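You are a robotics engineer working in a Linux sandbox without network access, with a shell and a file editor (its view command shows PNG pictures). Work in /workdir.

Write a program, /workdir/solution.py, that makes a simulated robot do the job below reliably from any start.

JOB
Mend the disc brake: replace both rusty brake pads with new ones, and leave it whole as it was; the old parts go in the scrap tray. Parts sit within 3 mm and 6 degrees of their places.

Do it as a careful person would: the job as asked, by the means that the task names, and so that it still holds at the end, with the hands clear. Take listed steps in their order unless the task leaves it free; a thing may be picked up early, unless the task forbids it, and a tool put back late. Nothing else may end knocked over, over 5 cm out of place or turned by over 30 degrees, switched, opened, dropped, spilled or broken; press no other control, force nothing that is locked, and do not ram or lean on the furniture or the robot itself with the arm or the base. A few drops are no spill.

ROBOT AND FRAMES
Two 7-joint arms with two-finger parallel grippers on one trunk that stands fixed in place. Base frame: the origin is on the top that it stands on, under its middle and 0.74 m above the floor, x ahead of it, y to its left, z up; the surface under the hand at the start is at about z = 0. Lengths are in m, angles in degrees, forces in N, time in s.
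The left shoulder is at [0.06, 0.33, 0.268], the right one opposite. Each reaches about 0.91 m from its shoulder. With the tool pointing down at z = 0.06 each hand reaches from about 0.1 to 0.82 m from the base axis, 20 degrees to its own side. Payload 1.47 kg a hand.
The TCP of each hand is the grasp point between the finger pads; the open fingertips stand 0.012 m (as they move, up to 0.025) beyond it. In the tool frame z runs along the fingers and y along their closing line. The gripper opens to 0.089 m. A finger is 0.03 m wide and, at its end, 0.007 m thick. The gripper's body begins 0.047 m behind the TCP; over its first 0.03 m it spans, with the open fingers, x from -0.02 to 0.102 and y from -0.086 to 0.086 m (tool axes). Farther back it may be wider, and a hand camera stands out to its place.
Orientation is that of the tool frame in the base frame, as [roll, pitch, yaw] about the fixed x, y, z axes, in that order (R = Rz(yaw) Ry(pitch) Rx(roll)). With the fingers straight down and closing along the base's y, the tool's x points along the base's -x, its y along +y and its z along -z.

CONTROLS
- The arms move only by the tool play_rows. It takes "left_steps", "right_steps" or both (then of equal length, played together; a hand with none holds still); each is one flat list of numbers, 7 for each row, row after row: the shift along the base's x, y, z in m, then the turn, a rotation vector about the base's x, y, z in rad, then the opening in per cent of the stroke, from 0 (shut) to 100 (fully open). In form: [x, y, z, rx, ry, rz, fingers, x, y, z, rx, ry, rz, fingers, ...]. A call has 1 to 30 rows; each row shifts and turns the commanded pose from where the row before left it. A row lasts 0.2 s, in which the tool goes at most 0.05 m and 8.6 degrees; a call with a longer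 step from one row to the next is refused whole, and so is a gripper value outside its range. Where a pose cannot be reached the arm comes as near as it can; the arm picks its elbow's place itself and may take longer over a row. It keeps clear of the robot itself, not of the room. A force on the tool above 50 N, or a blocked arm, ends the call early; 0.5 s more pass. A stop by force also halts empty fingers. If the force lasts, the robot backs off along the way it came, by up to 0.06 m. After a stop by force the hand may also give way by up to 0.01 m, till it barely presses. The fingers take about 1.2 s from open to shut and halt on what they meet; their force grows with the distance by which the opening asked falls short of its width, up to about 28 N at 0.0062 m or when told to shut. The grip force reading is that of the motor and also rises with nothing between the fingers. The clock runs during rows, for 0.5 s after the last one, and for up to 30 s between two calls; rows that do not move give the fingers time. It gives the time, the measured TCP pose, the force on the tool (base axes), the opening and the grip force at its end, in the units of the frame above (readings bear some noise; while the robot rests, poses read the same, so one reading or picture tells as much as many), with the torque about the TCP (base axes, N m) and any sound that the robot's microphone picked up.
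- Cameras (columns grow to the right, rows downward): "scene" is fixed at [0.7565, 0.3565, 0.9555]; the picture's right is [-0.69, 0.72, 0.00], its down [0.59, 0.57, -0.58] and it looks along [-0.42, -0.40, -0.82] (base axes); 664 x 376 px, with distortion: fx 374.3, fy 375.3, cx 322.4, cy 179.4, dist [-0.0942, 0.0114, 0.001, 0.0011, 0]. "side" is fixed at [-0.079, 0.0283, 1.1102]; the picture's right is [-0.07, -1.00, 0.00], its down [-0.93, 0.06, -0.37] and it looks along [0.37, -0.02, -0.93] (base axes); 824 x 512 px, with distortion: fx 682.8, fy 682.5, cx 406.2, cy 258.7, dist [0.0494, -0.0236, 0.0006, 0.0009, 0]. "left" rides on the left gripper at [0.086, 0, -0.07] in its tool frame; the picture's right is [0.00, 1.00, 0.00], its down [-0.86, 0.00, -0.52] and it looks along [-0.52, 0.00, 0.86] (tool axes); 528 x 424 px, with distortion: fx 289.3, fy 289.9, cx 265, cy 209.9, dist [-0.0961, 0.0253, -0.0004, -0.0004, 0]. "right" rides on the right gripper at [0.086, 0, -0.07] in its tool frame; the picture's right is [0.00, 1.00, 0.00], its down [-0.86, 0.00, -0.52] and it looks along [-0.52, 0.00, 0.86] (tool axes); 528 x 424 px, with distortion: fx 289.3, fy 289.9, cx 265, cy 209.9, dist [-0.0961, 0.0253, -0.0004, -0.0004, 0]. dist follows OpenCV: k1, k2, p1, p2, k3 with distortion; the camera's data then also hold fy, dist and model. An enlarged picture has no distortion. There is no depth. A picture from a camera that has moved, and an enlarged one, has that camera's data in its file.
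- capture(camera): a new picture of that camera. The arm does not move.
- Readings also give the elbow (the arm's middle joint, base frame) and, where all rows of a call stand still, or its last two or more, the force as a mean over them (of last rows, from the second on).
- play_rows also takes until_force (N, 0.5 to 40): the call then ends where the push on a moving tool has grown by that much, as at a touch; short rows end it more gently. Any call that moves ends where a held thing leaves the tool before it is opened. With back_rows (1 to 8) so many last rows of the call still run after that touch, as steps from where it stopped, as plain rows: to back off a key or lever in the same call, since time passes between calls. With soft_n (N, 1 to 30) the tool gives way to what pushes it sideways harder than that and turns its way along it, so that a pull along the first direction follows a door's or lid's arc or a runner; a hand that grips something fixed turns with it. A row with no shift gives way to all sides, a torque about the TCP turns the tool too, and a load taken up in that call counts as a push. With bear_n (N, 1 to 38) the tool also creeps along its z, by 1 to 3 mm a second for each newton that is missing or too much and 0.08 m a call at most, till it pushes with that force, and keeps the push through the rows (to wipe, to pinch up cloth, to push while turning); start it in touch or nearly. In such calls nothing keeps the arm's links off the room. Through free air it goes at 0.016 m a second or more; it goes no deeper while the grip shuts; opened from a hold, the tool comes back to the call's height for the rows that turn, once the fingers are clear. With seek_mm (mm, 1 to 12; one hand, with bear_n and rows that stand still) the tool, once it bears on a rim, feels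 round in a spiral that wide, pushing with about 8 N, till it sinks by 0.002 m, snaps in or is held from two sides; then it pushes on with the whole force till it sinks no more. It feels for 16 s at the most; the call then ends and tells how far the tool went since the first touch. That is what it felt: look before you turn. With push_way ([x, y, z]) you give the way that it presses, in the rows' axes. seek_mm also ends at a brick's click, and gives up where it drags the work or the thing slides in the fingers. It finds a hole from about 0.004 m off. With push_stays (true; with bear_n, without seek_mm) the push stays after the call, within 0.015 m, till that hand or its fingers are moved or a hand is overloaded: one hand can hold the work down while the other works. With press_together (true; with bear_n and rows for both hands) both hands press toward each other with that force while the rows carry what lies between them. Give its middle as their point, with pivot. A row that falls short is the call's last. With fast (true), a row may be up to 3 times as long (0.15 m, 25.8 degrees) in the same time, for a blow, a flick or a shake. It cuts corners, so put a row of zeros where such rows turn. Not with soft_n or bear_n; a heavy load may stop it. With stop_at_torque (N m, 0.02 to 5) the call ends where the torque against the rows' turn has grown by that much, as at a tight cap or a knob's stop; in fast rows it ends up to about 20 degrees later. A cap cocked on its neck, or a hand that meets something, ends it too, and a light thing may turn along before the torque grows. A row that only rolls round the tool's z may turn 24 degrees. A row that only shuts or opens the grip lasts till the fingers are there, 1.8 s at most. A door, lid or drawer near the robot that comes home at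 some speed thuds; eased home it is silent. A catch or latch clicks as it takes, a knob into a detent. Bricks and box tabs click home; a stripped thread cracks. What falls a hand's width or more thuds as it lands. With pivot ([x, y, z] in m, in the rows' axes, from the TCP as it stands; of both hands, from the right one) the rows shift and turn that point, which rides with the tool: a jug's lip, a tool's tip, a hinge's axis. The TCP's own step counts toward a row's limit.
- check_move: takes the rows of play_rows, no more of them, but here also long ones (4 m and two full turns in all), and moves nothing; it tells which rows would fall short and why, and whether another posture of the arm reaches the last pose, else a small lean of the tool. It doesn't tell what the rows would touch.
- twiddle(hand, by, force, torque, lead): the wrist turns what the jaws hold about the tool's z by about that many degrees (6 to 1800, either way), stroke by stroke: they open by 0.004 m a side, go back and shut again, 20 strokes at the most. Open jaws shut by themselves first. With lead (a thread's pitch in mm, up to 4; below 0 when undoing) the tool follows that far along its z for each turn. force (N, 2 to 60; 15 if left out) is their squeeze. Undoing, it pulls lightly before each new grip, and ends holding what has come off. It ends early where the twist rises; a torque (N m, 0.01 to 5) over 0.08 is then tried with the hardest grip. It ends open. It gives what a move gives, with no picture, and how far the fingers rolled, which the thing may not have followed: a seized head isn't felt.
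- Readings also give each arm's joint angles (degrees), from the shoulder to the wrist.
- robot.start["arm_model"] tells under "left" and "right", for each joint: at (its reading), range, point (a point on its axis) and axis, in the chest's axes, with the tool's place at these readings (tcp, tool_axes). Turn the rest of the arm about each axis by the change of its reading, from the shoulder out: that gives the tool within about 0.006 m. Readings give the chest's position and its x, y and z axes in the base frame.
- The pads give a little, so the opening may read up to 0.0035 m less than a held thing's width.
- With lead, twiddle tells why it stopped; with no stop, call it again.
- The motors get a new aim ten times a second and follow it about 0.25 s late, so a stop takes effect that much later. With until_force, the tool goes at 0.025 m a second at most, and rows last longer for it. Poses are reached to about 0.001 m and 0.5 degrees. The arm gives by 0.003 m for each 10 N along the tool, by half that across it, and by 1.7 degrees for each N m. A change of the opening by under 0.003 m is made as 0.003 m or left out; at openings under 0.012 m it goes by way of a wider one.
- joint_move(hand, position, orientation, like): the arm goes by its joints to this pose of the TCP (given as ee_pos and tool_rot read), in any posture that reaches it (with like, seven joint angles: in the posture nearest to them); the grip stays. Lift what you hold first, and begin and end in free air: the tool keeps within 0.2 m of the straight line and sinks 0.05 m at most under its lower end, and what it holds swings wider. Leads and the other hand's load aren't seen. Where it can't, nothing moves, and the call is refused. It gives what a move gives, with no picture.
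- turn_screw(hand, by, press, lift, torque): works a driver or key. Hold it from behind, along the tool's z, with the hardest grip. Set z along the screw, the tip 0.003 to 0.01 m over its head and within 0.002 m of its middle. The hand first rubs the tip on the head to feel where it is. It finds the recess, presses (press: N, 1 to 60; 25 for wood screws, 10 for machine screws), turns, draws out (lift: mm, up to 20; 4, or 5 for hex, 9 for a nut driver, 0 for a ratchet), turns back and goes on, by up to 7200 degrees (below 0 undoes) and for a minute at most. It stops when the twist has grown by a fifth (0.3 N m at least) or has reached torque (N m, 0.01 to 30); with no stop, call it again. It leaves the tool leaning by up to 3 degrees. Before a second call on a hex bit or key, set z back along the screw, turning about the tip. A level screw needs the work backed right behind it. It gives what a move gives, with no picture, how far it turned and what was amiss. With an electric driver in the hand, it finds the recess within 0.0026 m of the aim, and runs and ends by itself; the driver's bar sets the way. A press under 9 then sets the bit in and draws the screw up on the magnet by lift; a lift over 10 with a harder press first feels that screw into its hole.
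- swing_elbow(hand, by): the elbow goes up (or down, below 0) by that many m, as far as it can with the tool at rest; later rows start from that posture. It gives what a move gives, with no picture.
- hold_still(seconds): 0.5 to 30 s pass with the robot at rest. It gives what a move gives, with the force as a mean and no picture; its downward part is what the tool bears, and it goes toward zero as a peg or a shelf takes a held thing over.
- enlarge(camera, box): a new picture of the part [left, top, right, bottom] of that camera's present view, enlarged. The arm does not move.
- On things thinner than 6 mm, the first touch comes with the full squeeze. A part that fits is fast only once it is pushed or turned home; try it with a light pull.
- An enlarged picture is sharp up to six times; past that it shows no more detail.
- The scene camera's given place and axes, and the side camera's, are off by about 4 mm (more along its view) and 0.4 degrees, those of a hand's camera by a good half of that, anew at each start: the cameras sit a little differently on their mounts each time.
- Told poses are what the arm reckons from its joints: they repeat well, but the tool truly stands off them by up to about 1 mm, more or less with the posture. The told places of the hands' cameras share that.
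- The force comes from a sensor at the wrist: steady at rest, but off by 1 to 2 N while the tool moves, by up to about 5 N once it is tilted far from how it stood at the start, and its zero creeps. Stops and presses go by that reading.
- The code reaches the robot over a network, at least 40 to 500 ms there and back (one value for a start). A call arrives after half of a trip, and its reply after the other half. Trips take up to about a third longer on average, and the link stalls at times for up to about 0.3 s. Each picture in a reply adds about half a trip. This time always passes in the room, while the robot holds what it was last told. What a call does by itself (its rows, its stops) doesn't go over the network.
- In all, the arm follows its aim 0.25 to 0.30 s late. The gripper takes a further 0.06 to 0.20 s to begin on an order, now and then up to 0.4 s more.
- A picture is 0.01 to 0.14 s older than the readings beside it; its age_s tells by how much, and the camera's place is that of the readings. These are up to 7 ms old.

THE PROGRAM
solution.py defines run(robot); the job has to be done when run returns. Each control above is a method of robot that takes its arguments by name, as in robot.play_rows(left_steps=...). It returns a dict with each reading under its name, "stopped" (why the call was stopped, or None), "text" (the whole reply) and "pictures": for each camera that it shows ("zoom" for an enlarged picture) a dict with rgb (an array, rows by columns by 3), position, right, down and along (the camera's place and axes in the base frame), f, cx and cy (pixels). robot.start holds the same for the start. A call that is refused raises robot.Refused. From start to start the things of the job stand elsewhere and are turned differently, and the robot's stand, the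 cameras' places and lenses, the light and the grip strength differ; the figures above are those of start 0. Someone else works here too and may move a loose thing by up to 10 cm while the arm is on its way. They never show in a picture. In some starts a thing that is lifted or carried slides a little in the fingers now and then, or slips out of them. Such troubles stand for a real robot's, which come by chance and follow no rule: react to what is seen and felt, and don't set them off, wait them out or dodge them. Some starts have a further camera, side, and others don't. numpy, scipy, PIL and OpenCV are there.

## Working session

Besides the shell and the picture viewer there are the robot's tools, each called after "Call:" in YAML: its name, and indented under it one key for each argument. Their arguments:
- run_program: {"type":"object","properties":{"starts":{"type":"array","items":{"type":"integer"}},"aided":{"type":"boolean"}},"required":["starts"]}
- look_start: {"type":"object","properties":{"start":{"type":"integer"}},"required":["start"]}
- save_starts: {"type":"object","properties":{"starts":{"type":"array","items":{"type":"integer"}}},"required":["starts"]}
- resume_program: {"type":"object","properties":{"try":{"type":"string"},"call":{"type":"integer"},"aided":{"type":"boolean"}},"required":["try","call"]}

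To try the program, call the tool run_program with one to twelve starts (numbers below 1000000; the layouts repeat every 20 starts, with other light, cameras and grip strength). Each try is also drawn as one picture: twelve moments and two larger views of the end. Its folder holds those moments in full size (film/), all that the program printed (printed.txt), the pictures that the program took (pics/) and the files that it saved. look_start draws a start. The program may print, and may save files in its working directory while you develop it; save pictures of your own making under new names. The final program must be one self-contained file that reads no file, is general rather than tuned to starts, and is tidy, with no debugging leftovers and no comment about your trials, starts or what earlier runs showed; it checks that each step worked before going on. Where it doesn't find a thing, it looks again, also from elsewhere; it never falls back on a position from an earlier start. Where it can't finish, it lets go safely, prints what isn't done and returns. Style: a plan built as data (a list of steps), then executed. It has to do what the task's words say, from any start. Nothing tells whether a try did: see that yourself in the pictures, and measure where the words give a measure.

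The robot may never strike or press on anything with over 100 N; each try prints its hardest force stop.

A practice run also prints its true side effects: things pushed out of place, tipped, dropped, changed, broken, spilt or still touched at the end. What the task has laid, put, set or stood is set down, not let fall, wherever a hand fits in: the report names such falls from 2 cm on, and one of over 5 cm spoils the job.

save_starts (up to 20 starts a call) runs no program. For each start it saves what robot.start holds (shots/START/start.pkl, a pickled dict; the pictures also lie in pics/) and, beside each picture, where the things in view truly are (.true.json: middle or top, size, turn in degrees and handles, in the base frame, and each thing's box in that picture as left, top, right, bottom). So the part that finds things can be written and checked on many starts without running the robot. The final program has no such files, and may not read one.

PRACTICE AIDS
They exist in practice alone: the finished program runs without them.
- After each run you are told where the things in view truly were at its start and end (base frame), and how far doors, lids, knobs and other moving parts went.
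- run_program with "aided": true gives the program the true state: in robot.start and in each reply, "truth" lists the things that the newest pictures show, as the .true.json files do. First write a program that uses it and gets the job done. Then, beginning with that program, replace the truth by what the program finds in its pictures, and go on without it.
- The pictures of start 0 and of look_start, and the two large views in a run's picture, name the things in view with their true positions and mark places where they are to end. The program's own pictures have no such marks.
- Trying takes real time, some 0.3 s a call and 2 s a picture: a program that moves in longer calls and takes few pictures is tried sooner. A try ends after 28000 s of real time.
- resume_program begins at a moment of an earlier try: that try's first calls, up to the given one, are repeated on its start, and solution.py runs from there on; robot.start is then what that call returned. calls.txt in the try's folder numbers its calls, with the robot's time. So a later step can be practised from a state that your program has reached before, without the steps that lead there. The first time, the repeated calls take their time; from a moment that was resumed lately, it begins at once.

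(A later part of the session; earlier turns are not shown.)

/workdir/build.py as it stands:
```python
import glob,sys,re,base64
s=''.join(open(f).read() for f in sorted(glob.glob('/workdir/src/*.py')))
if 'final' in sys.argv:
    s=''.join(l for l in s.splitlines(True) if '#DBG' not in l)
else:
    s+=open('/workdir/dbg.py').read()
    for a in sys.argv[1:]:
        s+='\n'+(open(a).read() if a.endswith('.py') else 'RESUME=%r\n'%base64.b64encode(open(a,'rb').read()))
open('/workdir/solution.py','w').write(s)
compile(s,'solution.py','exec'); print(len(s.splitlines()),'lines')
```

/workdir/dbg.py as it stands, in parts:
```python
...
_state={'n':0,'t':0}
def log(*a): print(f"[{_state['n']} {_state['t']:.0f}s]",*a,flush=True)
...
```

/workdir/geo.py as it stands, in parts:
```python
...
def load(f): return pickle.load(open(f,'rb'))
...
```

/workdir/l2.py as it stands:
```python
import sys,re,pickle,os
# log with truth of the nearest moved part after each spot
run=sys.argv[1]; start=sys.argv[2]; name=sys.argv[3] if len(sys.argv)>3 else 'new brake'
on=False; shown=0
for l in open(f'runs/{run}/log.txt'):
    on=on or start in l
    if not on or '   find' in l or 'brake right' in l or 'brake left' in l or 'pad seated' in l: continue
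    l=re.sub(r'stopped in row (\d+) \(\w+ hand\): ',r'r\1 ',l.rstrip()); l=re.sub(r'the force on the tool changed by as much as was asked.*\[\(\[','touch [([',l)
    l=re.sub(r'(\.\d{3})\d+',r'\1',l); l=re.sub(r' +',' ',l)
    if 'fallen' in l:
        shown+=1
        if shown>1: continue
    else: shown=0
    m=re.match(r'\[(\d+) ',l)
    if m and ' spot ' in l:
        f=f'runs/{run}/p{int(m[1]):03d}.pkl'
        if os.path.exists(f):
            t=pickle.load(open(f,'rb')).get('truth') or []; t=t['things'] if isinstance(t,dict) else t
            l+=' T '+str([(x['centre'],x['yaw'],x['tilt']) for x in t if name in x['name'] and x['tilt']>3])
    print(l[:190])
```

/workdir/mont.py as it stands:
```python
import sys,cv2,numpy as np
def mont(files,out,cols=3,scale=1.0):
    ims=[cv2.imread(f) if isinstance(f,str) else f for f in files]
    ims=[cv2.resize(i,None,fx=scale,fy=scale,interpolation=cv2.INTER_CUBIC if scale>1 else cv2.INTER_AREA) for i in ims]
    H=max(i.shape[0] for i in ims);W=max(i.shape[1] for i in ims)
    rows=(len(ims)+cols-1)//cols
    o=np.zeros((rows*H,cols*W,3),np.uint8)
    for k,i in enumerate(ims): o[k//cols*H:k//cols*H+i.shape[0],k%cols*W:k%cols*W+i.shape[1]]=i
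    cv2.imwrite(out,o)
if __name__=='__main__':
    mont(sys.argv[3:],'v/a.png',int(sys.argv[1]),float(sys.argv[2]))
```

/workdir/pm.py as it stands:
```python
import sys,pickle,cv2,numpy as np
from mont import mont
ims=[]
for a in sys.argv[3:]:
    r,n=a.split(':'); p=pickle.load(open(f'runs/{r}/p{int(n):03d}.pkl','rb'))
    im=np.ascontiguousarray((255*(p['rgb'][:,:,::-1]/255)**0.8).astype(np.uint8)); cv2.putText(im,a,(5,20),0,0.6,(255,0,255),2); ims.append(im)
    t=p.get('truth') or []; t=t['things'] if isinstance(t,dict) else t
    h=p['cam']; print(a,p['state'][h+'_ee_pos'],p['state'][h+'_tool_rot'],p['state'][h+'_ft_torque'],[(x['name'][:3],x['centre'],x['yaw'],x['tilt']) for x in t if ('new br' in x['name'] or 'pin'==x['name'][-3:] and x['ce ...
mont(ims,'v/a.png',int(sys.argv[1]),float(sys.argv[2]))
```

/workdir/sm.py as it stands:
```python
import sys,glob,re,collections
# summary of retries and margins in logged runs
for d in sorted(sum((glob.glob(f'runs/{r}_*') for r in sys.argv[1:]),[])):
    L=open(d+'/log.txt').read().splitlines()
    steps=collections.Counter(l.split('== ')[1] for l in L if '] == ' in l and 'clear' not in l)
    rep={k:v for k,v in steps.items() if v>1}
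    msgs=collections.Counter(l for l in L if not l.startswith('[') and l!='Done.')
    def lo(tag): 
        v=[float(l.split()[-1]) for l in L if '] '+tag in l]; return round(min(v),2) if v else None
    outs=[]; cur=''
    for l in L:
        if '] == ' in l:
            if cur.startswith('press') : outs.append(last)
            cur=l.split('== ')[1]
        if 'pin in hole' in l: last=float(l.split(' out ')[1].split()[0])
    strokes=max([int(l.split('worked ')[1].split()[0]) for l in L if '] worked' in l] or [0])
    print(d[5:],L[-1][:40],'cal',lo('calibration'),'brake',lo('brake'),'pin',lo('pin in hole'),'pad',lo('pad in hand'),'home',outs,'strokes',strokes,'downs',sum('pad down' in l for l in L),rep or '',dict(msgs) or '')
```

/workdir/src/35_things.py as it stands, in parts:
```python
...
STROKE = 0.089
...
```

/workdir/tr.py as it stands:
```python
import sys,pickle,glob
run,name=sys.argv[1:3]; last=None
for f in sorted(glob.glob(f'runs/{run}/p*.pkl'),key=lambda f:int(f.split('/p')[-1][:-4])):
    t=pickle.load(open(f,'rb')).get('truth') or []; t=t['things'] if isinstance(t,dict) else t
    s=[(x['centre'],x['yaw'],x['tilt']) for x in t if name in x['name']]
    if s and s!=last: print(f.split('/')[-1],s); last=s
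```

```bash
cd /workdir && python3 sm.py 047
```

```text
047_start1202 Done. cal 0.87 brake 0.9 pin 0.69 pad 0.92 home [-0.0017, -0.0018] strokes 12 downs 4  
047_start1303 Done. cal 0.99 brake 0.92 pin 0.83 pad 0.82 home [-0.001, -0.0013] strokes 13 downs 4  
047_start1404 Done. cal 0.9 brake 1.0 pin 0.71 pad 0.89 home [-0.0009, -0.0011] strokes 12 downs 4  
047_start1505 Done. cal 0.93 brake 0.99 pin 0.92 pad 0.92 home [-0.001, -0.0011] strokes 16 downs 6  
047_start1606 Done. cal 0.91 brake 0.91 pin 0.77 pad 0.9 home [-0.0016, -0.0014] strokes 16 downs 4 {'advance the right pin': 2} 
047_start1707 Done. cal 0.85 brake 0.91 pin 0.7 pad 0.88 home [-0.0007, -0.0007] strokes 13 downs 4  
047_start1808 Done. cal 0.92 brake 0.96 pin 0.89 pad 0.82 home [-0.001, -0.0011] strokes 14 downs 4  
047_start1909 Done. cal 0.98 brake 0.9 pin 0.7 pad 0.89 home [-0.0009, -0.0016] strokes 11 downs 4  
047_start2010 Done. cal 0.91 brake 0.92 pin 0.72 pad 0.9 home [-0.001, -0.0011] strokes 17 downs 4  
047_start2111 Done. cal 0.94 brake 0.83 pin 0.84 pad 0.63 home [-0.0009, -0.0012] strokes 13 downs 4  
047_start2212 Done. cal 0.94 brake 0.91 pin 0.73 pad 0.9 home [-0.0009, -0.001] strokes 17 downs 4 {'advance the left pin': 2} 
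047_start2313 Done. cal 0.93 brake 0.9 pin 0.7 pad 0.87 home [-0.001, -0.0012] strokes 9 downs 4  
```

```bash
cd /workdir && for d in runs/0*; do [ -f $d/log.txt ] || continue; l=$(grep -c "LOST" $d/log.txt); f=$(grep -c "DROPPED" $d/log.txt); n=$(grep -c "== fit\|== scrap" $d/log.txt); [ $l -gt $f ] && echo -n "$d:$l/$f/$n  "; done; echo; cat drop.py
```

```text
runs/018_start3:1/0/0  runs/018_start4:1/0/4  runs/025_start5:3/2/10  runs/030_start4:1/0/11  runs/036_start58:6/3/10  
import random as _random
def _drop(spy,kw):
    job=_state.get('job'); step=_state.get('step')
    if job is None: return
    if 'rng' not in _state: _state['rng']=_random.Random(str(spy.start['left_ee_pos'])+SALT); _state['dropped']=set()
    rng=_state['rng']; side='left' if 'left_steps' in kw else 'right'; hand=getattr(job,side); key=side+'_steps'
    if not hand.load or step in _state['dropped'] or not any(w in step for w in WHERE): return
    rows=np.array(kw[key]).reshape(-1,7)
    if rng.random()>RATE*(len(rows)+4): return
    _state['dropped'].add(step); k=rng.randrange(len(rows))
    rows=rows[:k+3].copy(); wide=min(100,100*(hand.load.grip.width+0.01)/STROKE); rows[k:,6]=wide
    def go(rows):
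        _state['n']+=1; return spy._r.play_rows(**{key:[float(v) for v in np.ravel(rows)]})
    go(rows); go([[0]*6+[wide]]*2); r=dict(go([[0]*6+[0]]))
    log('DROPPED',hand.load.part.name,'at',r[side+'_ee_pos'],'width',r[side+'_gripper_width'])
    r['stopped']='the held thing left the tool'; return r
DROP=_drop; RATE=0.012; WHERE=('scrap','fit'); SALT='a'
LAST=[s.what for s in PLAN].index('fit the second new pad')
```

```bash
cd /workdir && sed -i '/self.measure_pad(hand)  #DBG/d' src/50_steps.py && cat > one.py <<'EOF'
# one forced drop per start, at a random row of a random pad carry; the whole job runs
import random as _random
def _drop(spy,kw):
    job=_state.get('job'); step=_state.get('step')
    if job is None: return
    if 'rng' not in _state:
        rng=_state['rng']=_random.Random(str(spy.start['left_ee_pos'])+SALT)
        _state['where']=rng.choice(['scrap the near','scrap the far','fit the first','fit the second']); _state['left']=rng.randrange(3,36)
    side='left' if 'left_steps' in kw else 'right'; hand=getattr(job,side); key=side+'_steps'
    if not hand.load or _state['where'] not in step or _state['left']<0: return
    rows=np.array(kw[key]).reshape(-1,7); k=_state['left']; _state['left']-=len(rows)
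    if k>=len(rows) or 'until_force' in kw: return
    rows=rows[:k+3].copy(); wide=min(100,100*(hand.load.grip.width+0.01)/STROKE); rows[k:,6]=wide
    def go(rows):
        _state['n']+=1; return spy._r.play_rows(**{key:[float(v) for v in np.ravel(rows)]})
    go(rows); go([[0]*6+[wide]]*2); r=dict(go([[0]*6+[0]]))
    log('DROPPED',hand.load.part.name,'at',r[side+'_ee_pos'],'width',r[side+'_gripper_width'])
    r['stopped']='the held thing left the tool'; return r
DROP=_drop; SALT='a'
EOF
python3 build.py one.py
```

```text
1657 lines
```

Call:
run_program:
  starts: [40,43,44,45,48,49,50,51,52,53,56,57]
  aided: true

```text
start 40: the program ran to its end; ended at 808 s after 525 calls; force stops 0; side effects: none; picture: runs/048_start40/film.png
truly, at the start (base frame, m): new brake pad middle [0.278, 0.202, 0.067], turned -108.0 degrees; new brake pad middle [0.341, 0.181, 0.067], turned 72.0 degrees; retaining pin middle [0.378, -0.047, 0.15], turned -90.0 degrees; retaining pin middle [0.378, -0.103, 0.15], turned -90.0 degrees; rusty brake pad middle [0.372, -0.075, 0.153], turned -90.0 degrees; rusty brake pad middle [0.408, -0.075, 0.153], turned 90.0 degrees; scrap tray inside top [0.436, -0.372, 0.004], turned -95.0 degrees; pad holder middle [0.303, 0.193, 0.014], turned -108.0 degrees; leaflet middle [0.61, 0.217, 0.133], turned -74.0 degrees; pin dish middle [0.27, -0.34, 0.006], turned -90.0 degrees; scrap tray middle [0.436, -0.372, 0.023], turned -95.0 degrees
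truly, at the end (base frame, m): new brake pad middle [0.408, -0.076, 0.153], turned 90.0 degrees; new brake pad middle [0.372, -0.076, 0.153], turned -90.0 degrees; retaining pin middle [0.378, -0.047, 0.15], turned -90.0 degrees; retaining pin middle [0.378, -0.103, 0.15], turned -90.0 degrees; rusty brake pad middle [0.433, -0.397, 0.012], turned 175.0 degrees; rusty brake pad middle [0.437, -0.343, 0.016], turned 176.0 degrees; scrap tray inside top [0.436, -0.372, 0.004], turned -95.0 degrees; pin dish middle [0.27, -0.34, 0.006], turned -90.0 degrees; scrap tray middle [0.436, -0.372, 0.023], turned -95.0 degrees
scrap the far rusty pad: the right arm was stopped: the held thing left the tool
scrap the far rusty pad: a rusty pad does not sit well in the fingers
Done.

start 43: the program ran to its end; ended at 813 s after 574 calls; force stops 0; side effects: none; picture: runs/048_start43/film.png
truly, at the start (base frame, m): new brake pad middle [0.239, 0.283, 0.067], turned -97.0 degrees; new brake pad middle [0.305, 0.275, 0.067], turned 83.0 degrees; retaining pin middle [0.328, 0.053, 0.15], turned -90.0 degrees; retaining pin middle [0.328, -0.003, 0.15], turned -90.0 degrees; rusty brake pad middle [0.322, 0.025, 0.153], turned -90.0 degrees; rusty brake pad middle [0.358, 0.025, 0.153], turned 90.0 degrees; scrap tray inside top [0.418, -0.277, 0.004], turned -104.0 degrees; leaflet middle [0.532, 0.385, 0.133], turned -69.0 degrees; pad holder middle [0.265, 0.28, 0.014], turned -97.0 degrees; scrap tray middle [0.418, -0.277, 0.023], turned -104.0 degrees; pin dish middle [0.22, -0.24, 0.006], turned -90.0 degrees; brake fluid bottle middle [0.66, -0.295, 0.109], turned -98.0 degrees
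truly, at the end (base frame, m): new brake pad middle [0.322, 0.025, 0.153], turned -90.0 degrees; new brake pad middle [0.358, 0.025, 0.153], turned 90.0 degrees; retaining pin middle [0.328, 0.053, 0.15], turned -90.0 degrees; retaining pin middle [0.328, -0.003, 0.15], turned -90.0 degrees; rusty brake pad middle [0.411, -0.3, 0.012], turned 166.0 degrees; rusty brake pad middle [0.426, -0.24, 0.025], turned -14.0 degrees; scrap tray inside top [0.418, -0.277, 0.004], turned -104.0 degrees; leaflet middle [0.532, 0.385, 0.133], turned -69.0 degrees; pad holder middle [0.265, 0.28, 0.014], turned -97.0 degrees
fit the first new pad: a new pad slipped out of the fingers
fit the first new pad: the fingers did not get hold of a new pad
Done.

start 44: the program ran to its end; ended at 942 s after 546 calls; force stops 0; side effects: none; picture: runs/048_start44/film.png
truly, at the start (base frame, m): new brake pad middle [0.361, 0.34, 0.067], turned -53.0 degrees; new brake pad middle [0.414, 0.38, 0.067], turned 127.0 degrees; retaining pin middle [0.378, 0.103, 0.15], turned -90.0 degrees; retaining pin middle [0.378, 0.047, 0.15], turned -90.0 degrees; rusty brake pad middle [0.372, 0.075, 0.153], turned -90.0 degrees; rusty brake pad middle [0.408, 0.075, 0.153], turned 90.0 degrees; scrap tray inside top [0.459, -0.257, 0.004], turned -85.0 degrees; pad holder middle [0.382, 0.356, 0.014], turned -53.0 degrees; pin dish middle [0.27, -0.19, 0.006], turned -90.0 degrees; leaflet middle [0.666, 0.417, 0.133], turned -85.0 degrees
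truly, at the end (base frame, m): new brake pad middle [0.408, 0.075, 0.153], turned 90.0 degrees; new brake pad middle [0.372, 0.076, 0.153], turned -90.0 degrees; retaining pin middle [0.378, 0.103, 0.15], turned -90.0 degrees; retaining pin middle [0.378, 0.047, 0.15], turned -90.0 degrees; rusty brake pad middle [0.461, -0.281, 0.012], turned -175.0 degrees; rusty brake pad middle [0.455, -0.222, 0.025], turned 5.0 degrees; scrap tray inside top [0.459, -0.257, 0.004], turned -85.0 degrees; pad holder middle [0.381, 0.355, 0.014], turned -53.0 degrees
fit the second new pad: a new pad slipped out of the fingers
Done.

start 45: the program ran to its end; ended at 599 s after 448 calls; force stops 0; side effects: none; picture: runs/048_start45/film.png
truly, at the start (base frame, m): new brake pad middle [0.201, 0.245, 0.067], turned -80.0 degrees; new brake pad middle [0.266, 0.256, 0.067], turned 100.0 degrees; retaining pin middle [0.378, 0.053, 0.15], turned -90.0 degrees; retaining pin middle [0.378, -0.003, 0.15], turned -90.0 degrees; rusty brake pad middle [0.372, 0.025, 0.153], turned -90.0 degrees; rusty brake pad middle [0.408, 0.025, 0.153], turned 90.0 degrees; scrap tray inside top [0.495, -0.268, 0.004], turned -51.0 degrees; pad holder middle [0.226, 0.249, 0.014], turned -80.0 degrees; leaflet middle [0.552, 0.365, 0.133], turned -79.0 degrees; pin dish middle [0.27, -0.24, 0.006], turned -90.0 degrees; scrap tray middle [0.495, -0.268, 0.023], turned -51.0 degrees
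truly, at the end (base frame, m): new brake pad middle [0.408, 0.025, 0.153], turned 90.0 degrees; new brake pad middle [0.372, 0.024, 0.153], turned -90.0 degrees; retaining pin middle [0.378, 0.053, 0.15], turned -90.0 degrees; retaining pin middle [0.378, -0.003, 0.15], turned -90.0 degrees; rusty brake pad middle [0.515, -0.289, 0.012], turned -140.0 degrees; rusty brake pad middle [0.475, -0.245, 0.025], turned 40.0 degrees; scrap tray inside top [0.495, -0.268, 0.004], turned -51.0 degrees; leaflet middle [0.552, 0.365, 0.133], turned -79.0 degrees
scrap the near rusty pad: a rusty pad slipped out of the fingers
Done.

start 48: the program ran to its end; ended at 776 s after 536 calls; force stops 0; side effects: none; picture: runs/048_start48/film.png
truly, at the start (base frame, m): new brake pad middle [0.222, 0.266, 0.067], turned -113.0 degrees; new brake pad middle [0.283, 0.24, 0.067], turned 67.0 degrees; retaining pin middle [0.378, 0.053, 0.15], turned -90.0 degrees; retaining pin middle [0.378, -0.003, 0.15], turned -90.0 degrees; rusty brake pad middle [0.372, 0.025, 0.153], turned -90.0 degrees; rusty brake pad middle [0.408, 0.025, 0.153], turned 90.0 degrees; scrap tray inside top [0.421, -0.313, 0.004], turned -83.0 degrees; pad holder middle [0.246, 0.255, 0.014], turned -113.0 degrees; pin dish middle [0.27, -0.24, 0.006], turned -90.0 degrees; scrap tray middle [0.421, -0.313, 0.023], turned -83.0 degrees
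truly, at the end (base frame, m): new brake pad middle [0.408, 0.024, 0.153], turned 90.0 degrees; new brake pad middle [0.372, 0.026, 0.153], turned -90.0 degrees; retaining pin middle [0.378, 0.053, 0.15], turned -90.0 degrees; retaining pin middle [0.378, -0.003, 0.15], turned -90.0 degrees; rusty brake pad middle [0.423, -0.336, 0.012], turned -172.0 degrees; rusty brake pad middle [0.416, -0.279, 0.026], turned 7.0 degrees; scrap tray inside top [0.421, -0.313, 0.004], turned -83.0 degrees
fit the second new pad: a new pad slipped out of the fingers
Done.

start 49: the program ran to its end; ended at 804 s after 576 calls; force stops 0; side effects: bp old0 was dropped, not set down; picture: runs/048_start49/film.png
truly, at the start (base frame, m): new brake pad middle [0.291, 0.283, 0.067], turned -115.0 degrees; new brake pad middle [0.351, 0.255, 0.067], turned 65.0 degrees; retaining pin middle [0.328, 0.003, 0.15], turned -90.0 degrees; retaining pin middle [0.328, -0.053, 0.15], turned -90.0 degrees; rusty brake pad middle [0.322, -0.025, 0.153], turned -90.0 degrees; rusty brake pad middle [0.358, -0.025, 0.153], turned 90.0 degrees; scrap tray inside top [0.435, -0.313, 0.004], turned -61.0 degrees; pad holder middle [0.315, 0.272, 0.014], turned -115.0 degrees; leaflet middle [0.567, 0.335, 0.133], turned -90.0 degrees; scrap tray middle [0.435, -0.313, 0.023], turned -61.0 degrees
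truly, at the end (base frame, m): new brake pad middle [0.359, -0.024, 0.153], turned 90.0 degrees; new brake pad middle [0.322, -0.024, 0.153], turned -90.0 degrees; retaining pin middle [0.328, 0.003, 0.15], turned -90.0 degrees; retaining pin middle [0.328, -0.053, 0.15], turned -89.0 degrees; rusty brake pad middle [0.483, -0.34, 0.012], turned -152.0 degrees; rusty brake pad middle [0.424, -0.282, 0.022], turned 30.0 degrees; scrap tray inside top [0.443, -0.31, 0.004], turned -60.0 degrees
scrap the near rusty pad: a rusty pad slipped out of the fingers
fit the second new pad: a new pad slipped out of the fingers
Done.

start 50: the program ran to its end; ended at 1023 s after 617 calls; force stops 0; side effects: none; picture: runs/048_start50/film.png
truly, at the start (base frame, m): new brake pad middle [0.366, 0.224, 0.067], turned -93.0 degrees; new brake pad middle [0.432, 0.221, 0.067], turned 87.0 degrees; retaining pin middle [0.378, -0.047, 0.15], turned -90.0 degrees; retaining pin middle [0.378, -0.103, 0.15], turned -90.0 degrees; rusty brake pad middle [0.372, -0.075, 0.153], turned -90.0 degrees; rusty brake pad middle [0.408, -0.075, 0.153], turned 90.0 degrees; scrap tray inside top [0.494, -0.338, 0.004], turned -83.0 degrees; pad holder middle [0.392, 0.223, 0.014], turned -93.0 degrees; pin dish middle [0.27, -0.34, 0.006], turned -90.0 degrees; leaflet middle [0.662, 0.205, 0.133], turned -87.0 degrees; scrap tray middle [0.494, -0.338, 0.023], turned -83.0 degrees
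truly, at the end (base frame, m): new brake pad middle [0.408, -0.076, 0.153], turned 90.0 degrees; new brake pad middle [0.372, -0.076, 0.153], turned -90.0 degrees; retaining pin middle [0.378, -0.047, 0.15], turned -90.0 degrees; retaining pin middle [0.378, -0.103, 0.15], turned -90.0 degrees; rusty brake pad middle [0.498, -0.38, 0.012], turned 7.0 degrees; rusty brake pad middle [0.489, -0.306, 0.022], turned 7.0 degrees; scrap tray inside top [0.494, -0.338, 0.004], turned -83.0 degrees; pin dish middle [0.27, -0.34, 0.006], turned -90.0 degrees
scrap the near rusty pad: the right arm was stopped: the held thing left the tool
scrap the near rusty pad: a rusty pad does not sit well in the fingers
scrap the near rusty pad: a rusty pad slipped out of the fingers
Done.

start 51: the program ran to its end; ended at 885 s after 590 calls; force stops 0; side effects: none; picture: runs/048_start51/film.png
truly, at the start (base frame, m): new brake pad middle [0.212, 0.263, 0.067], turned -73.0 degrees; new brake pad middle [0.275, 0.282, 0.067], turned 107.0 degrees; retaining pin middle [0.378, 0.053, 0.15], turned -90.0 degrees; retaining pin middle [0.378, -0.003, 0.15], turned -90.0 degrees; rusty brake pad middle [0.372, 0.025, 0.153], turned -90.0 degrees; rusty brake pad middle [0.408, 0.025, 0.153], turned 90.0 degrees; scrap tray inside top [0.519, -0.26, 0.004], turned -56.0 degrees; pin dish middle [0.27, -0.24, 0.006], turned -90.0 degrees; scrap tray middle [0.519, -0.26, 0.023], turned -56.0 degrees; pad holder middle [0.237, 0.27, 0.014], turned -73.0 degrees; leaflet middle [0.565, 0.359, 0.133], turned -78.0 degrees
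truly, at the end (base frame, m): new brake pad middle [0.408, 0.024, 0.153], turned 90.0 degrees; new brake pad middle [0.372, 0.024, 0.153], turned -90.0 degrees; retaining pin middle [0.378, 0.053, 0.15], turned -90.0 degrees; retaining pin middle [0.378, -0.003, 0.15], turned -90.0 degrees; rusty brake pad middle [0.599, -0.379, 0.012], turned 65.0 degrees; rusty brake pad middle [0.524, -0.344, 0.021], turned 65.0 degrees; scrap tray inside top [0.554, -0.357, 0.004], turned -25.0 degrees; leaflet middle [0.565, 0.359, 0.133], turned -78.0 degrees
scrap the near rusty pad: a rusty pad slipped out of the fingers
scrap the near rusty pad: the hand met something on its way to a rusty pad
Done.

start 52: the program ran to its end; ended at 699 s after 462 calls; force stops 0; side effects: none; picture: runs/048_start52/film.png
truly, at the start (base frame, m): new brake pad middle [0.205, 0.109, 0.067], turned -67.0 degrees; new brake pad middle [0.266, 0.134, 0.067], turned 113.0 degrees; retaining pin middle [0.378, -0.047, 0.15], turned -90.0 degrees; retaining pin middle [0.378, -0.103, 0.15], turned -90.0 degrees; rusty brake pad middle [0.372, -0.075, 0.153], turned -90.0 degrees; rusty brake pad middle [0.408, -0.075, 0.153], turned 90.0 degrees; scrap tray inside top [0.538, -0.332, 0.004], turned -99.0 degrees; pin dish middle [0.27, -0.34, 0.006], turned -90.0 degrees; scrap tray middle [0.538, -0.332, 0.023], turned -99.0 degrees; leaflet middle [0.631, 0.219, 0.133], turned -99.0 degrees; pad holder middle [0.229, 0.119, 0.014], turned -67.0 degrees
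truly, at the end (base frame, m): new brake pad middle [0.372, -0.075, 0.153], turned -90.0 degrees; new brake pad middle [0.408, -0.075, 0.153], turned 90.0 degrees; retaining pin middle [0.378, -0.047, 0.15], turned -90.0 degrees; retaining pin middle [0.378, -0.103, 0.15], turned -90.0 degrees; rusty brake pad middle [0.534, -0.356, 0.012], turned 171.0 degrees; rusty brake pad middle [0.544, -0.297, 0.025], turned -9.0 degrees; scrap tray inside top [0.539, -0.332, 0.004], turned -99.0 degrees; pin dish middle [0.27, -0.34, 0.006], turned -90.0 degrees
fit the first new pad: a new pad slipped out of the fingers
Done.

start 53: the program ran to its end; ended at 715 s after 490 calls; force stops 0; side effects: none; picture: runs/048_start53/film.png
truly, at the start (base frame, m): new brake pad middle [0.322, 0.277, 0.067], turned -67.0 degrees; new brake pad middle [0.383, 0.302, 0.067], turned 113.0 degrees; retaining pin middle [0.328, 0.003, 0.15], turned -90.0 degrees; retaining pin middle [0.328, -0.053, 0.15], turned -90.0 degrees; rusty brake pad middle [0.322, -0.025, 0.153], turned -90.0 degrees; rusty brake pad middle [0.358, -0.025, 0.153], turned 90.0 degrees; scrap tray inside top [0.372, -0.363, 0.004], turned -87.0 degrees; leaflet middle [0.574, 0.263, 0.133], turned -86.0 degrees; pad holder middle [0.346, 0.287, 0.014], turned -67.0 degrees; scrap tray middle [0.372, -0.363, 0.023], turned -87.0 degrees; pin dish middle [0.22, -0.29, 0.006], turned -90.0 degrees
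truly, at the end (base frame, m): new brake pad middle [0.322, -0.026, 0.153], turned -90.0 degrees; new brake pad middle [0.358, -0.025, 0.153], turned 90.0 degrees; retaining pin middle [0.328, 0.003, 0.15], turned -90.0 degrees; retaining pin middle [0.328, -0.053, 0.15], turned -90.0 degrees; rusty brake pad middle [0.375, -0.389, 0.012], turned -176.0 degrees; rusty brake pad middle [0.37, -0.33, 0.026], turned 3.0 degrees; scrap tray inside top [0.373, -0.363, 0.004], turned -87.0 degrees; scrap tray middle [0.373, -0.363, 0.023], turned -87.0 degrees; pad holder middle [0.345, 0.289, 0.014], turned -68.0 degrees
fit the first new pad: a new pad slipped out of the fingers
Done.

start 56: the program ran to its end; ended at 784 s after 527 calls; force stops 0; side effects: none; picture: runs/048_start56/film.png
truly, at the start (base frame, m): new brake pad middle [0.236, 0.216, 0.067], turned -119.0 degrees; new brake pad middle [0.294, 0.183, 0.067], turned 61.0 degrees; retaining pin middle [0.278, -0.047, 0.15], turned -90.0 degrees; retaining pin middle [0.278, -0.103, 0.15], turned -90.0 degrees; rusty brake pad middle [0.272, -0.075, 0.153], turned -90.0 degrees; rusty brake pad middle [0.308, -0.075, 0.153], turned 90.0 degrees; scrap tray inside top [0.427, -0.338, 0.004], turned -99.0 degrees; scrap tray middle [0.427, -0.338, 0.023], turned -99.0 degrees; brake fluid bottle middle [0.61, -0.395, 0.109], turned -98.0 degrees; leaflet middle [0.501, 0.243, 0.133], turned -82.0 degrees; pin dish middle [0.17, -0.34, 0.006], turned -90.0 degrees; brake cleaner can middle [0.58, -0.545, 0.097], turned -76.0 degrees; pad holder middle [0.259, 0.203, 0.014], turned -119.0 degrees
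truly, at the end (base frame, m): new brake pad middle [0.309, -0.076, 0.153], turned 90.0 degrees; new brake pad middle [0.272, -0.075, 0.153], turned -90.0 degrees; retaining pin middle [0.278, -0.047, 0.15], turned -90.0 degrees; retaining pin middle [0.278, -0.103, 0.15], turned -90.0 degrees; rusty brake pad middle [0.421, -0.363, 0.012], turned 171.0 degrees; rusty brake pad middle [0.43, -0.306, 0.026], turned -9.0 degrees; scrap tray inside top [0.427, -0.338, 0.004], turned -99.0 degrees; pin dish middle [0.17, -0.34, 0.006], turned -90.0 degrees
fit the first new pad: a new pad slipped out of the fingers
Done.

start 57: the program ran to its end; ended at 938 s after 551 calls; force stops 0; side effects: none; picture: runs/048_start57/film.png
truly, at the start (base frame, m): new brake pad middle [0.177, 0.226, 0.067], turned -107.0 degrees; new brake pad middle [0.241, 0.207, 0.067], turned 73.0 degrees; retaining pin middle [0.328, 0.053, 0.15], turned -90.0 degrees; retaining pin middle [0.328, -0.003, 0.15], turned -90.0 degrees; rusty brake pad middle [0.322, 0.025, 0.153], turned -90.0 degrees; rusty brake pad middle [0.358, 0.025, 0.153], turned 90.0 degrees; scrap tray inside top [0.397, -0.289, 0.004], turned -112.0 degrees; scrap tray middle [0.397, -0.289, 0.023], turned -112.0 degrees; pin dish middle [0.22, -0.24, 0.006], turned -90.0 degrees; leaflet middle [0.599, 0.271, 0.133], turned -95.0 degrees; pad holder middle [0.202, 0.219, 0.014], turned -107.0 degrees; brake fluid bottle middle [0.66, -0.295, 0.109], turned -98.0 degrees
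truly, at the end (base frame, m): new brake pad middle [0.358, 0.024, 0.153], turned 90.0 degrees; new brake pad middle [0.322, 0.026, 0.153], turned -90.0 degrees; retaining pin middle [0.328, 0.053, 0.15], turned -90.0 degrees; retaining pin middle [0.328, -0.003, 0.15], turned -90.0 degrees; rusty brake pad middle [0.387, -0.311, 0.012], turned 158.0 degrees; rusty brake pad middle [0.408, -0.257, 0.026], turned -22.0 degrees; scrap tray inside top [0.398, -0.289, 0.004], turned -112.0 degrees
fit the second new pad: a new pad slipped out of the fingers
Done.
```

```bash
cd /workdir && python3 sm.py 048; grep -H DROPPED runs/048*/log.txt | cut -c6-120
```

```text
048_start40 Done. cal 0.9 brake 0.96 pin 0.89 pad 0.66 home [-0.0009, -0.0009] strokes 12 downs 5 {'scrap the far rusty pad': 3} {'scrap the far rusty pad: the right arm was stopped: the held thing left the tool': 1, 'scrap the far rusty pad: a rusty pad does not sit well in the fingers': 1}
048_start43 Done. cal 0.95 brake 0.92 pin 0.88 pad 0.84 home [-0.0011, -0.0011] strokes 14 downs 4 {'fit the first new pad': 3} {'fit the first new pad: a new pad slipped out of the fingers': 1, 'fit the first new pad: the fingers did not get hold of a new pad': 1}
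048_start44 Done. cal 0.94 brake 0.9 pin 0.84 pad 0.71 home [-0.0018, -0.0009] strokes 17 downs 4 {'fit the second new pad': 2, 'advance the right pin': 2} {'fit the second new pad: a new pad slipped out of the fingers': 1}
048_start45 Done. cal 0.91 brake 0.93 pin 0.75 pad 0.92 home [-0.0006, -0.0008] strokes 12 downs 4 {'scrap the near rusty pad': 2} {'scrap the near rusty pad: a rusty pad slipped out of the fingers': 1}
048_start48 Done. cal 0.94 brake 0.93 pin 0.95 pad 0.64 home [-0.0011, -0.0011] strokes 16 downs 4 {'fit the second new pad': 2} {'fit the second new pad: a new pad slipped out of the fingers': 1}
048_start49 Done. cal 0.96 brake 0.95 pin 0.73 pad 0.63 home [-0.001, -0.0007] strokes 17 downs 5 {'fit the second new pad': 2, 'advance the right pin': 2} {'scrap the near rusty pad: a rusty pad slipped out of the fingers': 1, 'fit the second new pad: a new pad slipped out of the fingers': 1}
048_start50 Done. cal 0.92 brake 0.9 pin 0.75 pad 0.86 home [-0.0012, -0.0012] strokes 18 downs 4 {'scrap the near rusty pad': 4} {'scrap the near rusty pad: the right arm was stopped: the held thing left the tool': 1, 'scrap the near rusty pad: a rusty pad does not sit well in the fingers': 1, 'scrap the near rusty pad: a rusty pad slipped out of the fingers': 1}
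048_start51 Done. cal 0.93 brake 0.91 pin 0.72 pad 0.6 home [-0.0007, -0.0007] strokes 16 downs 4 {'scrap the near rusty pad': 3} {'scrap the near rusty pad: a rusty pad slipped out of the fingers': 1, 'scrap the near rusty pad: the hand met something on its way to a rusty pad': 1}
048_start52 Done. cal 0.9 brake 0.96 pin 0.83 pad 0.9 home [-0.0013, -0.0011] strokes 13 downs 4 {'fit the first new pad': 2} {'fit the first new pad: a new pad slipped out of the fingers': 1}
048_start53 Done. cal 0.93 brake 0.92 pin 0.7 pad 0.86 home [-0.001, -0.0014] strokes 14 downs 4 {'fit the first new pad': 2} {'fit the first new pad: a new pad slipped out of the fingers': 1}
048_start56 Done. cal 0.98 brake 0.89 pin 0.74 pad 0.6 home [-0.0008, -0.0011] strokes 16 downs 4 {'fit the first new pad': 2} {'fit the first new pad: a new pad slipped out of the fingers': 1}
048_start57 Done. cal 0.99 brake 0.89 pin 0.7 pad 0.63 home [-0.0017, -0.002] strokes 15 downs 4 {'fit the second new pad': 2, 'advance the right pin': 2} {'fit the second new pad: a new pad slipped out of the fingers': 1}
048_start40/log.txt:[196 278s] DROPPED a rusty pad at [0.4058, -0.0761, 0.23] width 0.0279
048_start43/log.txt:[239 318s] DROPPED a new pad at [0.2649, 0.2242, 0.3452] width 0.0
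048_start44/log.txt:[288 486s] DROPPED a new pad at [0.4211, 0.3843, 0.3062] width 0.0
048_start45/log.txt:[163 206s] DROPPED a rusty pad at [0.3618, 0.0245, 0.3448] width 0.0
048_start48/log.txt:[276 377s] DROPPED a new pad at [0.2899, 0.236, 0.3442] width 0.0
048_start49/log.txt:[180 228s] DROPPED a rusty pad at [0.4341, -0.3032, 0.3461] width 0.0
048_start50/log.txt:[174 258s] DROPPED a rusty pad at [0.3594, -0.0755, 0.2306] width 0.0281
048_start51/log.txt:[175 233s] DROPPED a rusty pad at [0.4914, -0.2061, 0.3451] width 0.0
048_start52/log.txt:[233 344s] DROPPED a new pad at [0.2981, 0.0233, 0.3449] width 0.0
048_start53/log.txt:[236 331s] DROPPED a new pad at [0.3219, 0.2767, 0.3446] width 0.0
048_start56/log.txt:[249 354s] DROPPED a new pad at [0.2957, -0.0292, 0.3447] width 0.0
048_start57/log.txt:[270 450s] DROPPED a new pad at [0.2505, 0.2041, 0.1547] width 0.0
```

```bash
cd /workdir && python3 tr.py 048_start51 "scrap tray" | cut -c1-150; python3 l2.py 048_start51 "== scrap the near" rusty | head -32; echo; grep -B3 LOST runs/048_start49/log.txt runs/048_start50/log.txt | grep -v find | cut -c6-200 | tail -12
```

```text
[157 212s] == scrap the near rusty pad
[159 214s] there 1.0
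[175 233s] DROPPED a rusty pad at [0.491, -0.206, 0.345] width 0.0
[176 239s] LOST a rusty pad [ 442.9 -164.7 270. 0. 44.3 -41. ] the held thing left the tool
scrap the near rusty pad: a rusty pad slipped out of the fingers
[184 248s] tray growth 0.0 rim 1.0
[184 248s] == scrap the near rusty pad
[187 253s] there 0.0
[199 264s] spot [ 0.404 -0.325 0.02 ] 3 T [([0.395, -0.35, 0.03], 152.0, 90)]
[199 264s] fallen a rusty pad [ 418.7 -299.2 30.1 90.2 45.8 -27.7] 0.91 0.81
[201 264s] grip 206 0.005 True [ 389.9 -391.5 47.1 134.2 0.1 -117.9] 0.018
[214 310s] unwind [-139.1, -56.9, 98.5, 98.9, 38.4, 119.9, 62.8]
[218 322s] by joints [ 320.1 -219.7 399.5 -179.9 -19.9 -180. ] [54.2, -23.0, -27.5, 106.8, -0.7, 111.2, -150.0]
[241 337s] STOP r12 touch [([0.171, -0.081, 0.089], [-0.2, 0.1, -2.4], 0.004)]
[245 341s] unwind [-3.7, -90.6, 71.6, 150.5, 55.9, 92.2, 67.8]
[248 349s] by joints [ 320.2 -219.6 399.9 -179.9 -19.8 179.8] [54.1, -23.0, -27.5, 106.8, -0.7, 111.2, -149.8]
[260 362s] spot [ 0.173 -0.035 0.02 ] 3 T [([0.191, -0.039, 0.008], -135.0, 90)]
[260 362s] fallen a rusty pad [ 152. 0.8 9.6 -120.1 89.4 -165.1] 0.91 0.85
[261 362s] grip 51 0.028 False [210.2 -57.1 34. 179.5 0.3 -45. ] 0.006
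[265 393s] STOP r16 touch [([0.211, -0.056, 0.102], [-0.3, 0.2, 0.0], 0.043)]
scrap the near rusty pad: the hand met something on its way to a rusty pad
[270 403s] tray growth 0.0 rim 0.999
[270 403s] == scrap the near rusty pad
[273 408s] there 0.0
[285 417s] spot [ 0.168 -0.019 0.02 ] 3 T [([0.191, -0.039, 0.008], -135.0, 90)]
[285 417s] fallen a rusty pad [ 151.4 0.6 11.2 -140.8 89.3 174.3] 0.9 0.85
[286 417s] grip 52 0.028 False [205.2 -52.8 34.4 179.6 -14.5 -44.8] 0.003
[313 486s] pad in hand [-9.7 0.6 2.5 -0.1 -1.7 -0. ] [ 555.1 -359.9 56.3 -0.6 -26.9 155.2] tool [ 12.6 -0.8 98.1 -179.9 1.7 0. ] 0.597
[320 502s] laid 18.515 0.086 [ 604.9 -381.4 34.6 -180. -25.2 154.8] [0.1 0.6 1.6]
[327 509s] tray growth 0.221 rim 1.0
[327 509s] == scrap the far rusty pad
[330 514s] there 1.0

048_start49/log.txt-[164 209s] there 1.0
048_start49/log.txt-[180 228s] DROPPED a rusty pad at [0.4341, -0.3032, 0.3461] width 0.0
048_start49/log.txt:[181 235s] LOST a rusty pad [ 389.5 -244.5  280.4   -0.1   52.4  -53.1] the held thing left the tool

048_start49/log.txt-[262 352s] racked pad False [355.3 251.6   9.8   0.1   0.6 155. ] 0.9545454545454546
048_start49/log.txt-[276 372s]    STOP stopped in row 11 (left hand): the held thing left the tool; the commanded pose is now the measured one [([0.3333, 0.11, 0.3458], [-0.1, 0.1, 0.3], 0.0)]
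048_start49/log.txt:[277 373s] LOST a new pad [334.  114.3 245.5   0.1   0.3  75.7] stopped in row 11 (left hand): the held thing left the tool; the commanded pose is now the measured one

048_start50/log.txt-[248 392s]    fallen a rusty pad [ 204.5  -19.8   13.   116.7   87.  -103.7] 0.98 0.85
048_start50/log.txt-[249 392s] grip 51 0.028 False [ 142.3   34.5   35.8 -177.3    1.4  139.6] 0.012743188645464877
048_start50/log.txt-[269 449s]    STOP stopped in row 2 (right hand): the held thing left the tool; the commanded pose is now the measured one [([0.3906, 0.0192, 0.2254], [-0.1, 0.4, -0.3], 0.0)]
048_start50/log.txt:[270 450s] LOST a rusty pad [388.3 -65.  216.3 179.4  82.2 -91.1] stopped in row 2 (right hand): the held thing left the tool; the commanded pose is now the measured oneTraceback (most recent call last):
  File "/workdir/tr.py", line 5, in <module>
    s=[(x['centre'],x['yaw'],x['tilt']) for x in t if name in x['name']]
        ~^^^^^^^^^^
KeyError: 'centre'
```

```bash
cd /workdir && sed -i "s/if name in x\['name'\]\]/if name in x['name'] and 'centre' in x]/" tr.py && python3 tr.py 048_start51 "scrap tray" | cut -c1-150; python3 pm.py 3 0.8 048_start51:008 048_start51:179 048_start51:184 2>&1 | cut -c1-100; ls runs/048_start51/p1[5-9]*
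```

```text
p003.pkl [([0.519, -0.26, 0.023], -56.0, 0)]
p180.pkl [([0.549, -0.35, 0.023], -28.0, 0)]
p270.pkl [([0.553, -0.357, 0.023], -25.0, 0)]
p360.pkl [([0.554, -0.357, 0.023], -25.0, 0)]
048_start51:008 [0.3195, -0.2199, 0.4005] [179.7, -19.7, 180.0] [-0.01, -0.04, 0.02] []
Traceback (most recent call last):
  File "/workdir/pm.py", line 5, in <module>
    r,n=a.split(':'); p=pickle.load(open(f'runs/{r}/p{int(n):03d}.pkl','rb'))
                                    ~~~~^^^^^^^^^^^^^^^^^^^^^^^^^^^^^^^^^^^^
FileNotFoundError: [Errno 2] No such file or directory: 'runs/048_start51/p179.pkl'
runs/048_start51/p157.pkl
runs/048_start51/p159.pkl
runs/048_start51/p180.pkl
runs/048_start51/p184.pkl
runs/048_start51/p187.pkl
runs/048_start51/p190.pkl
runs/048_start51/p193.pkl
runs/048_start51/p196.pkl
runs/048_start51/p199.pkl
```

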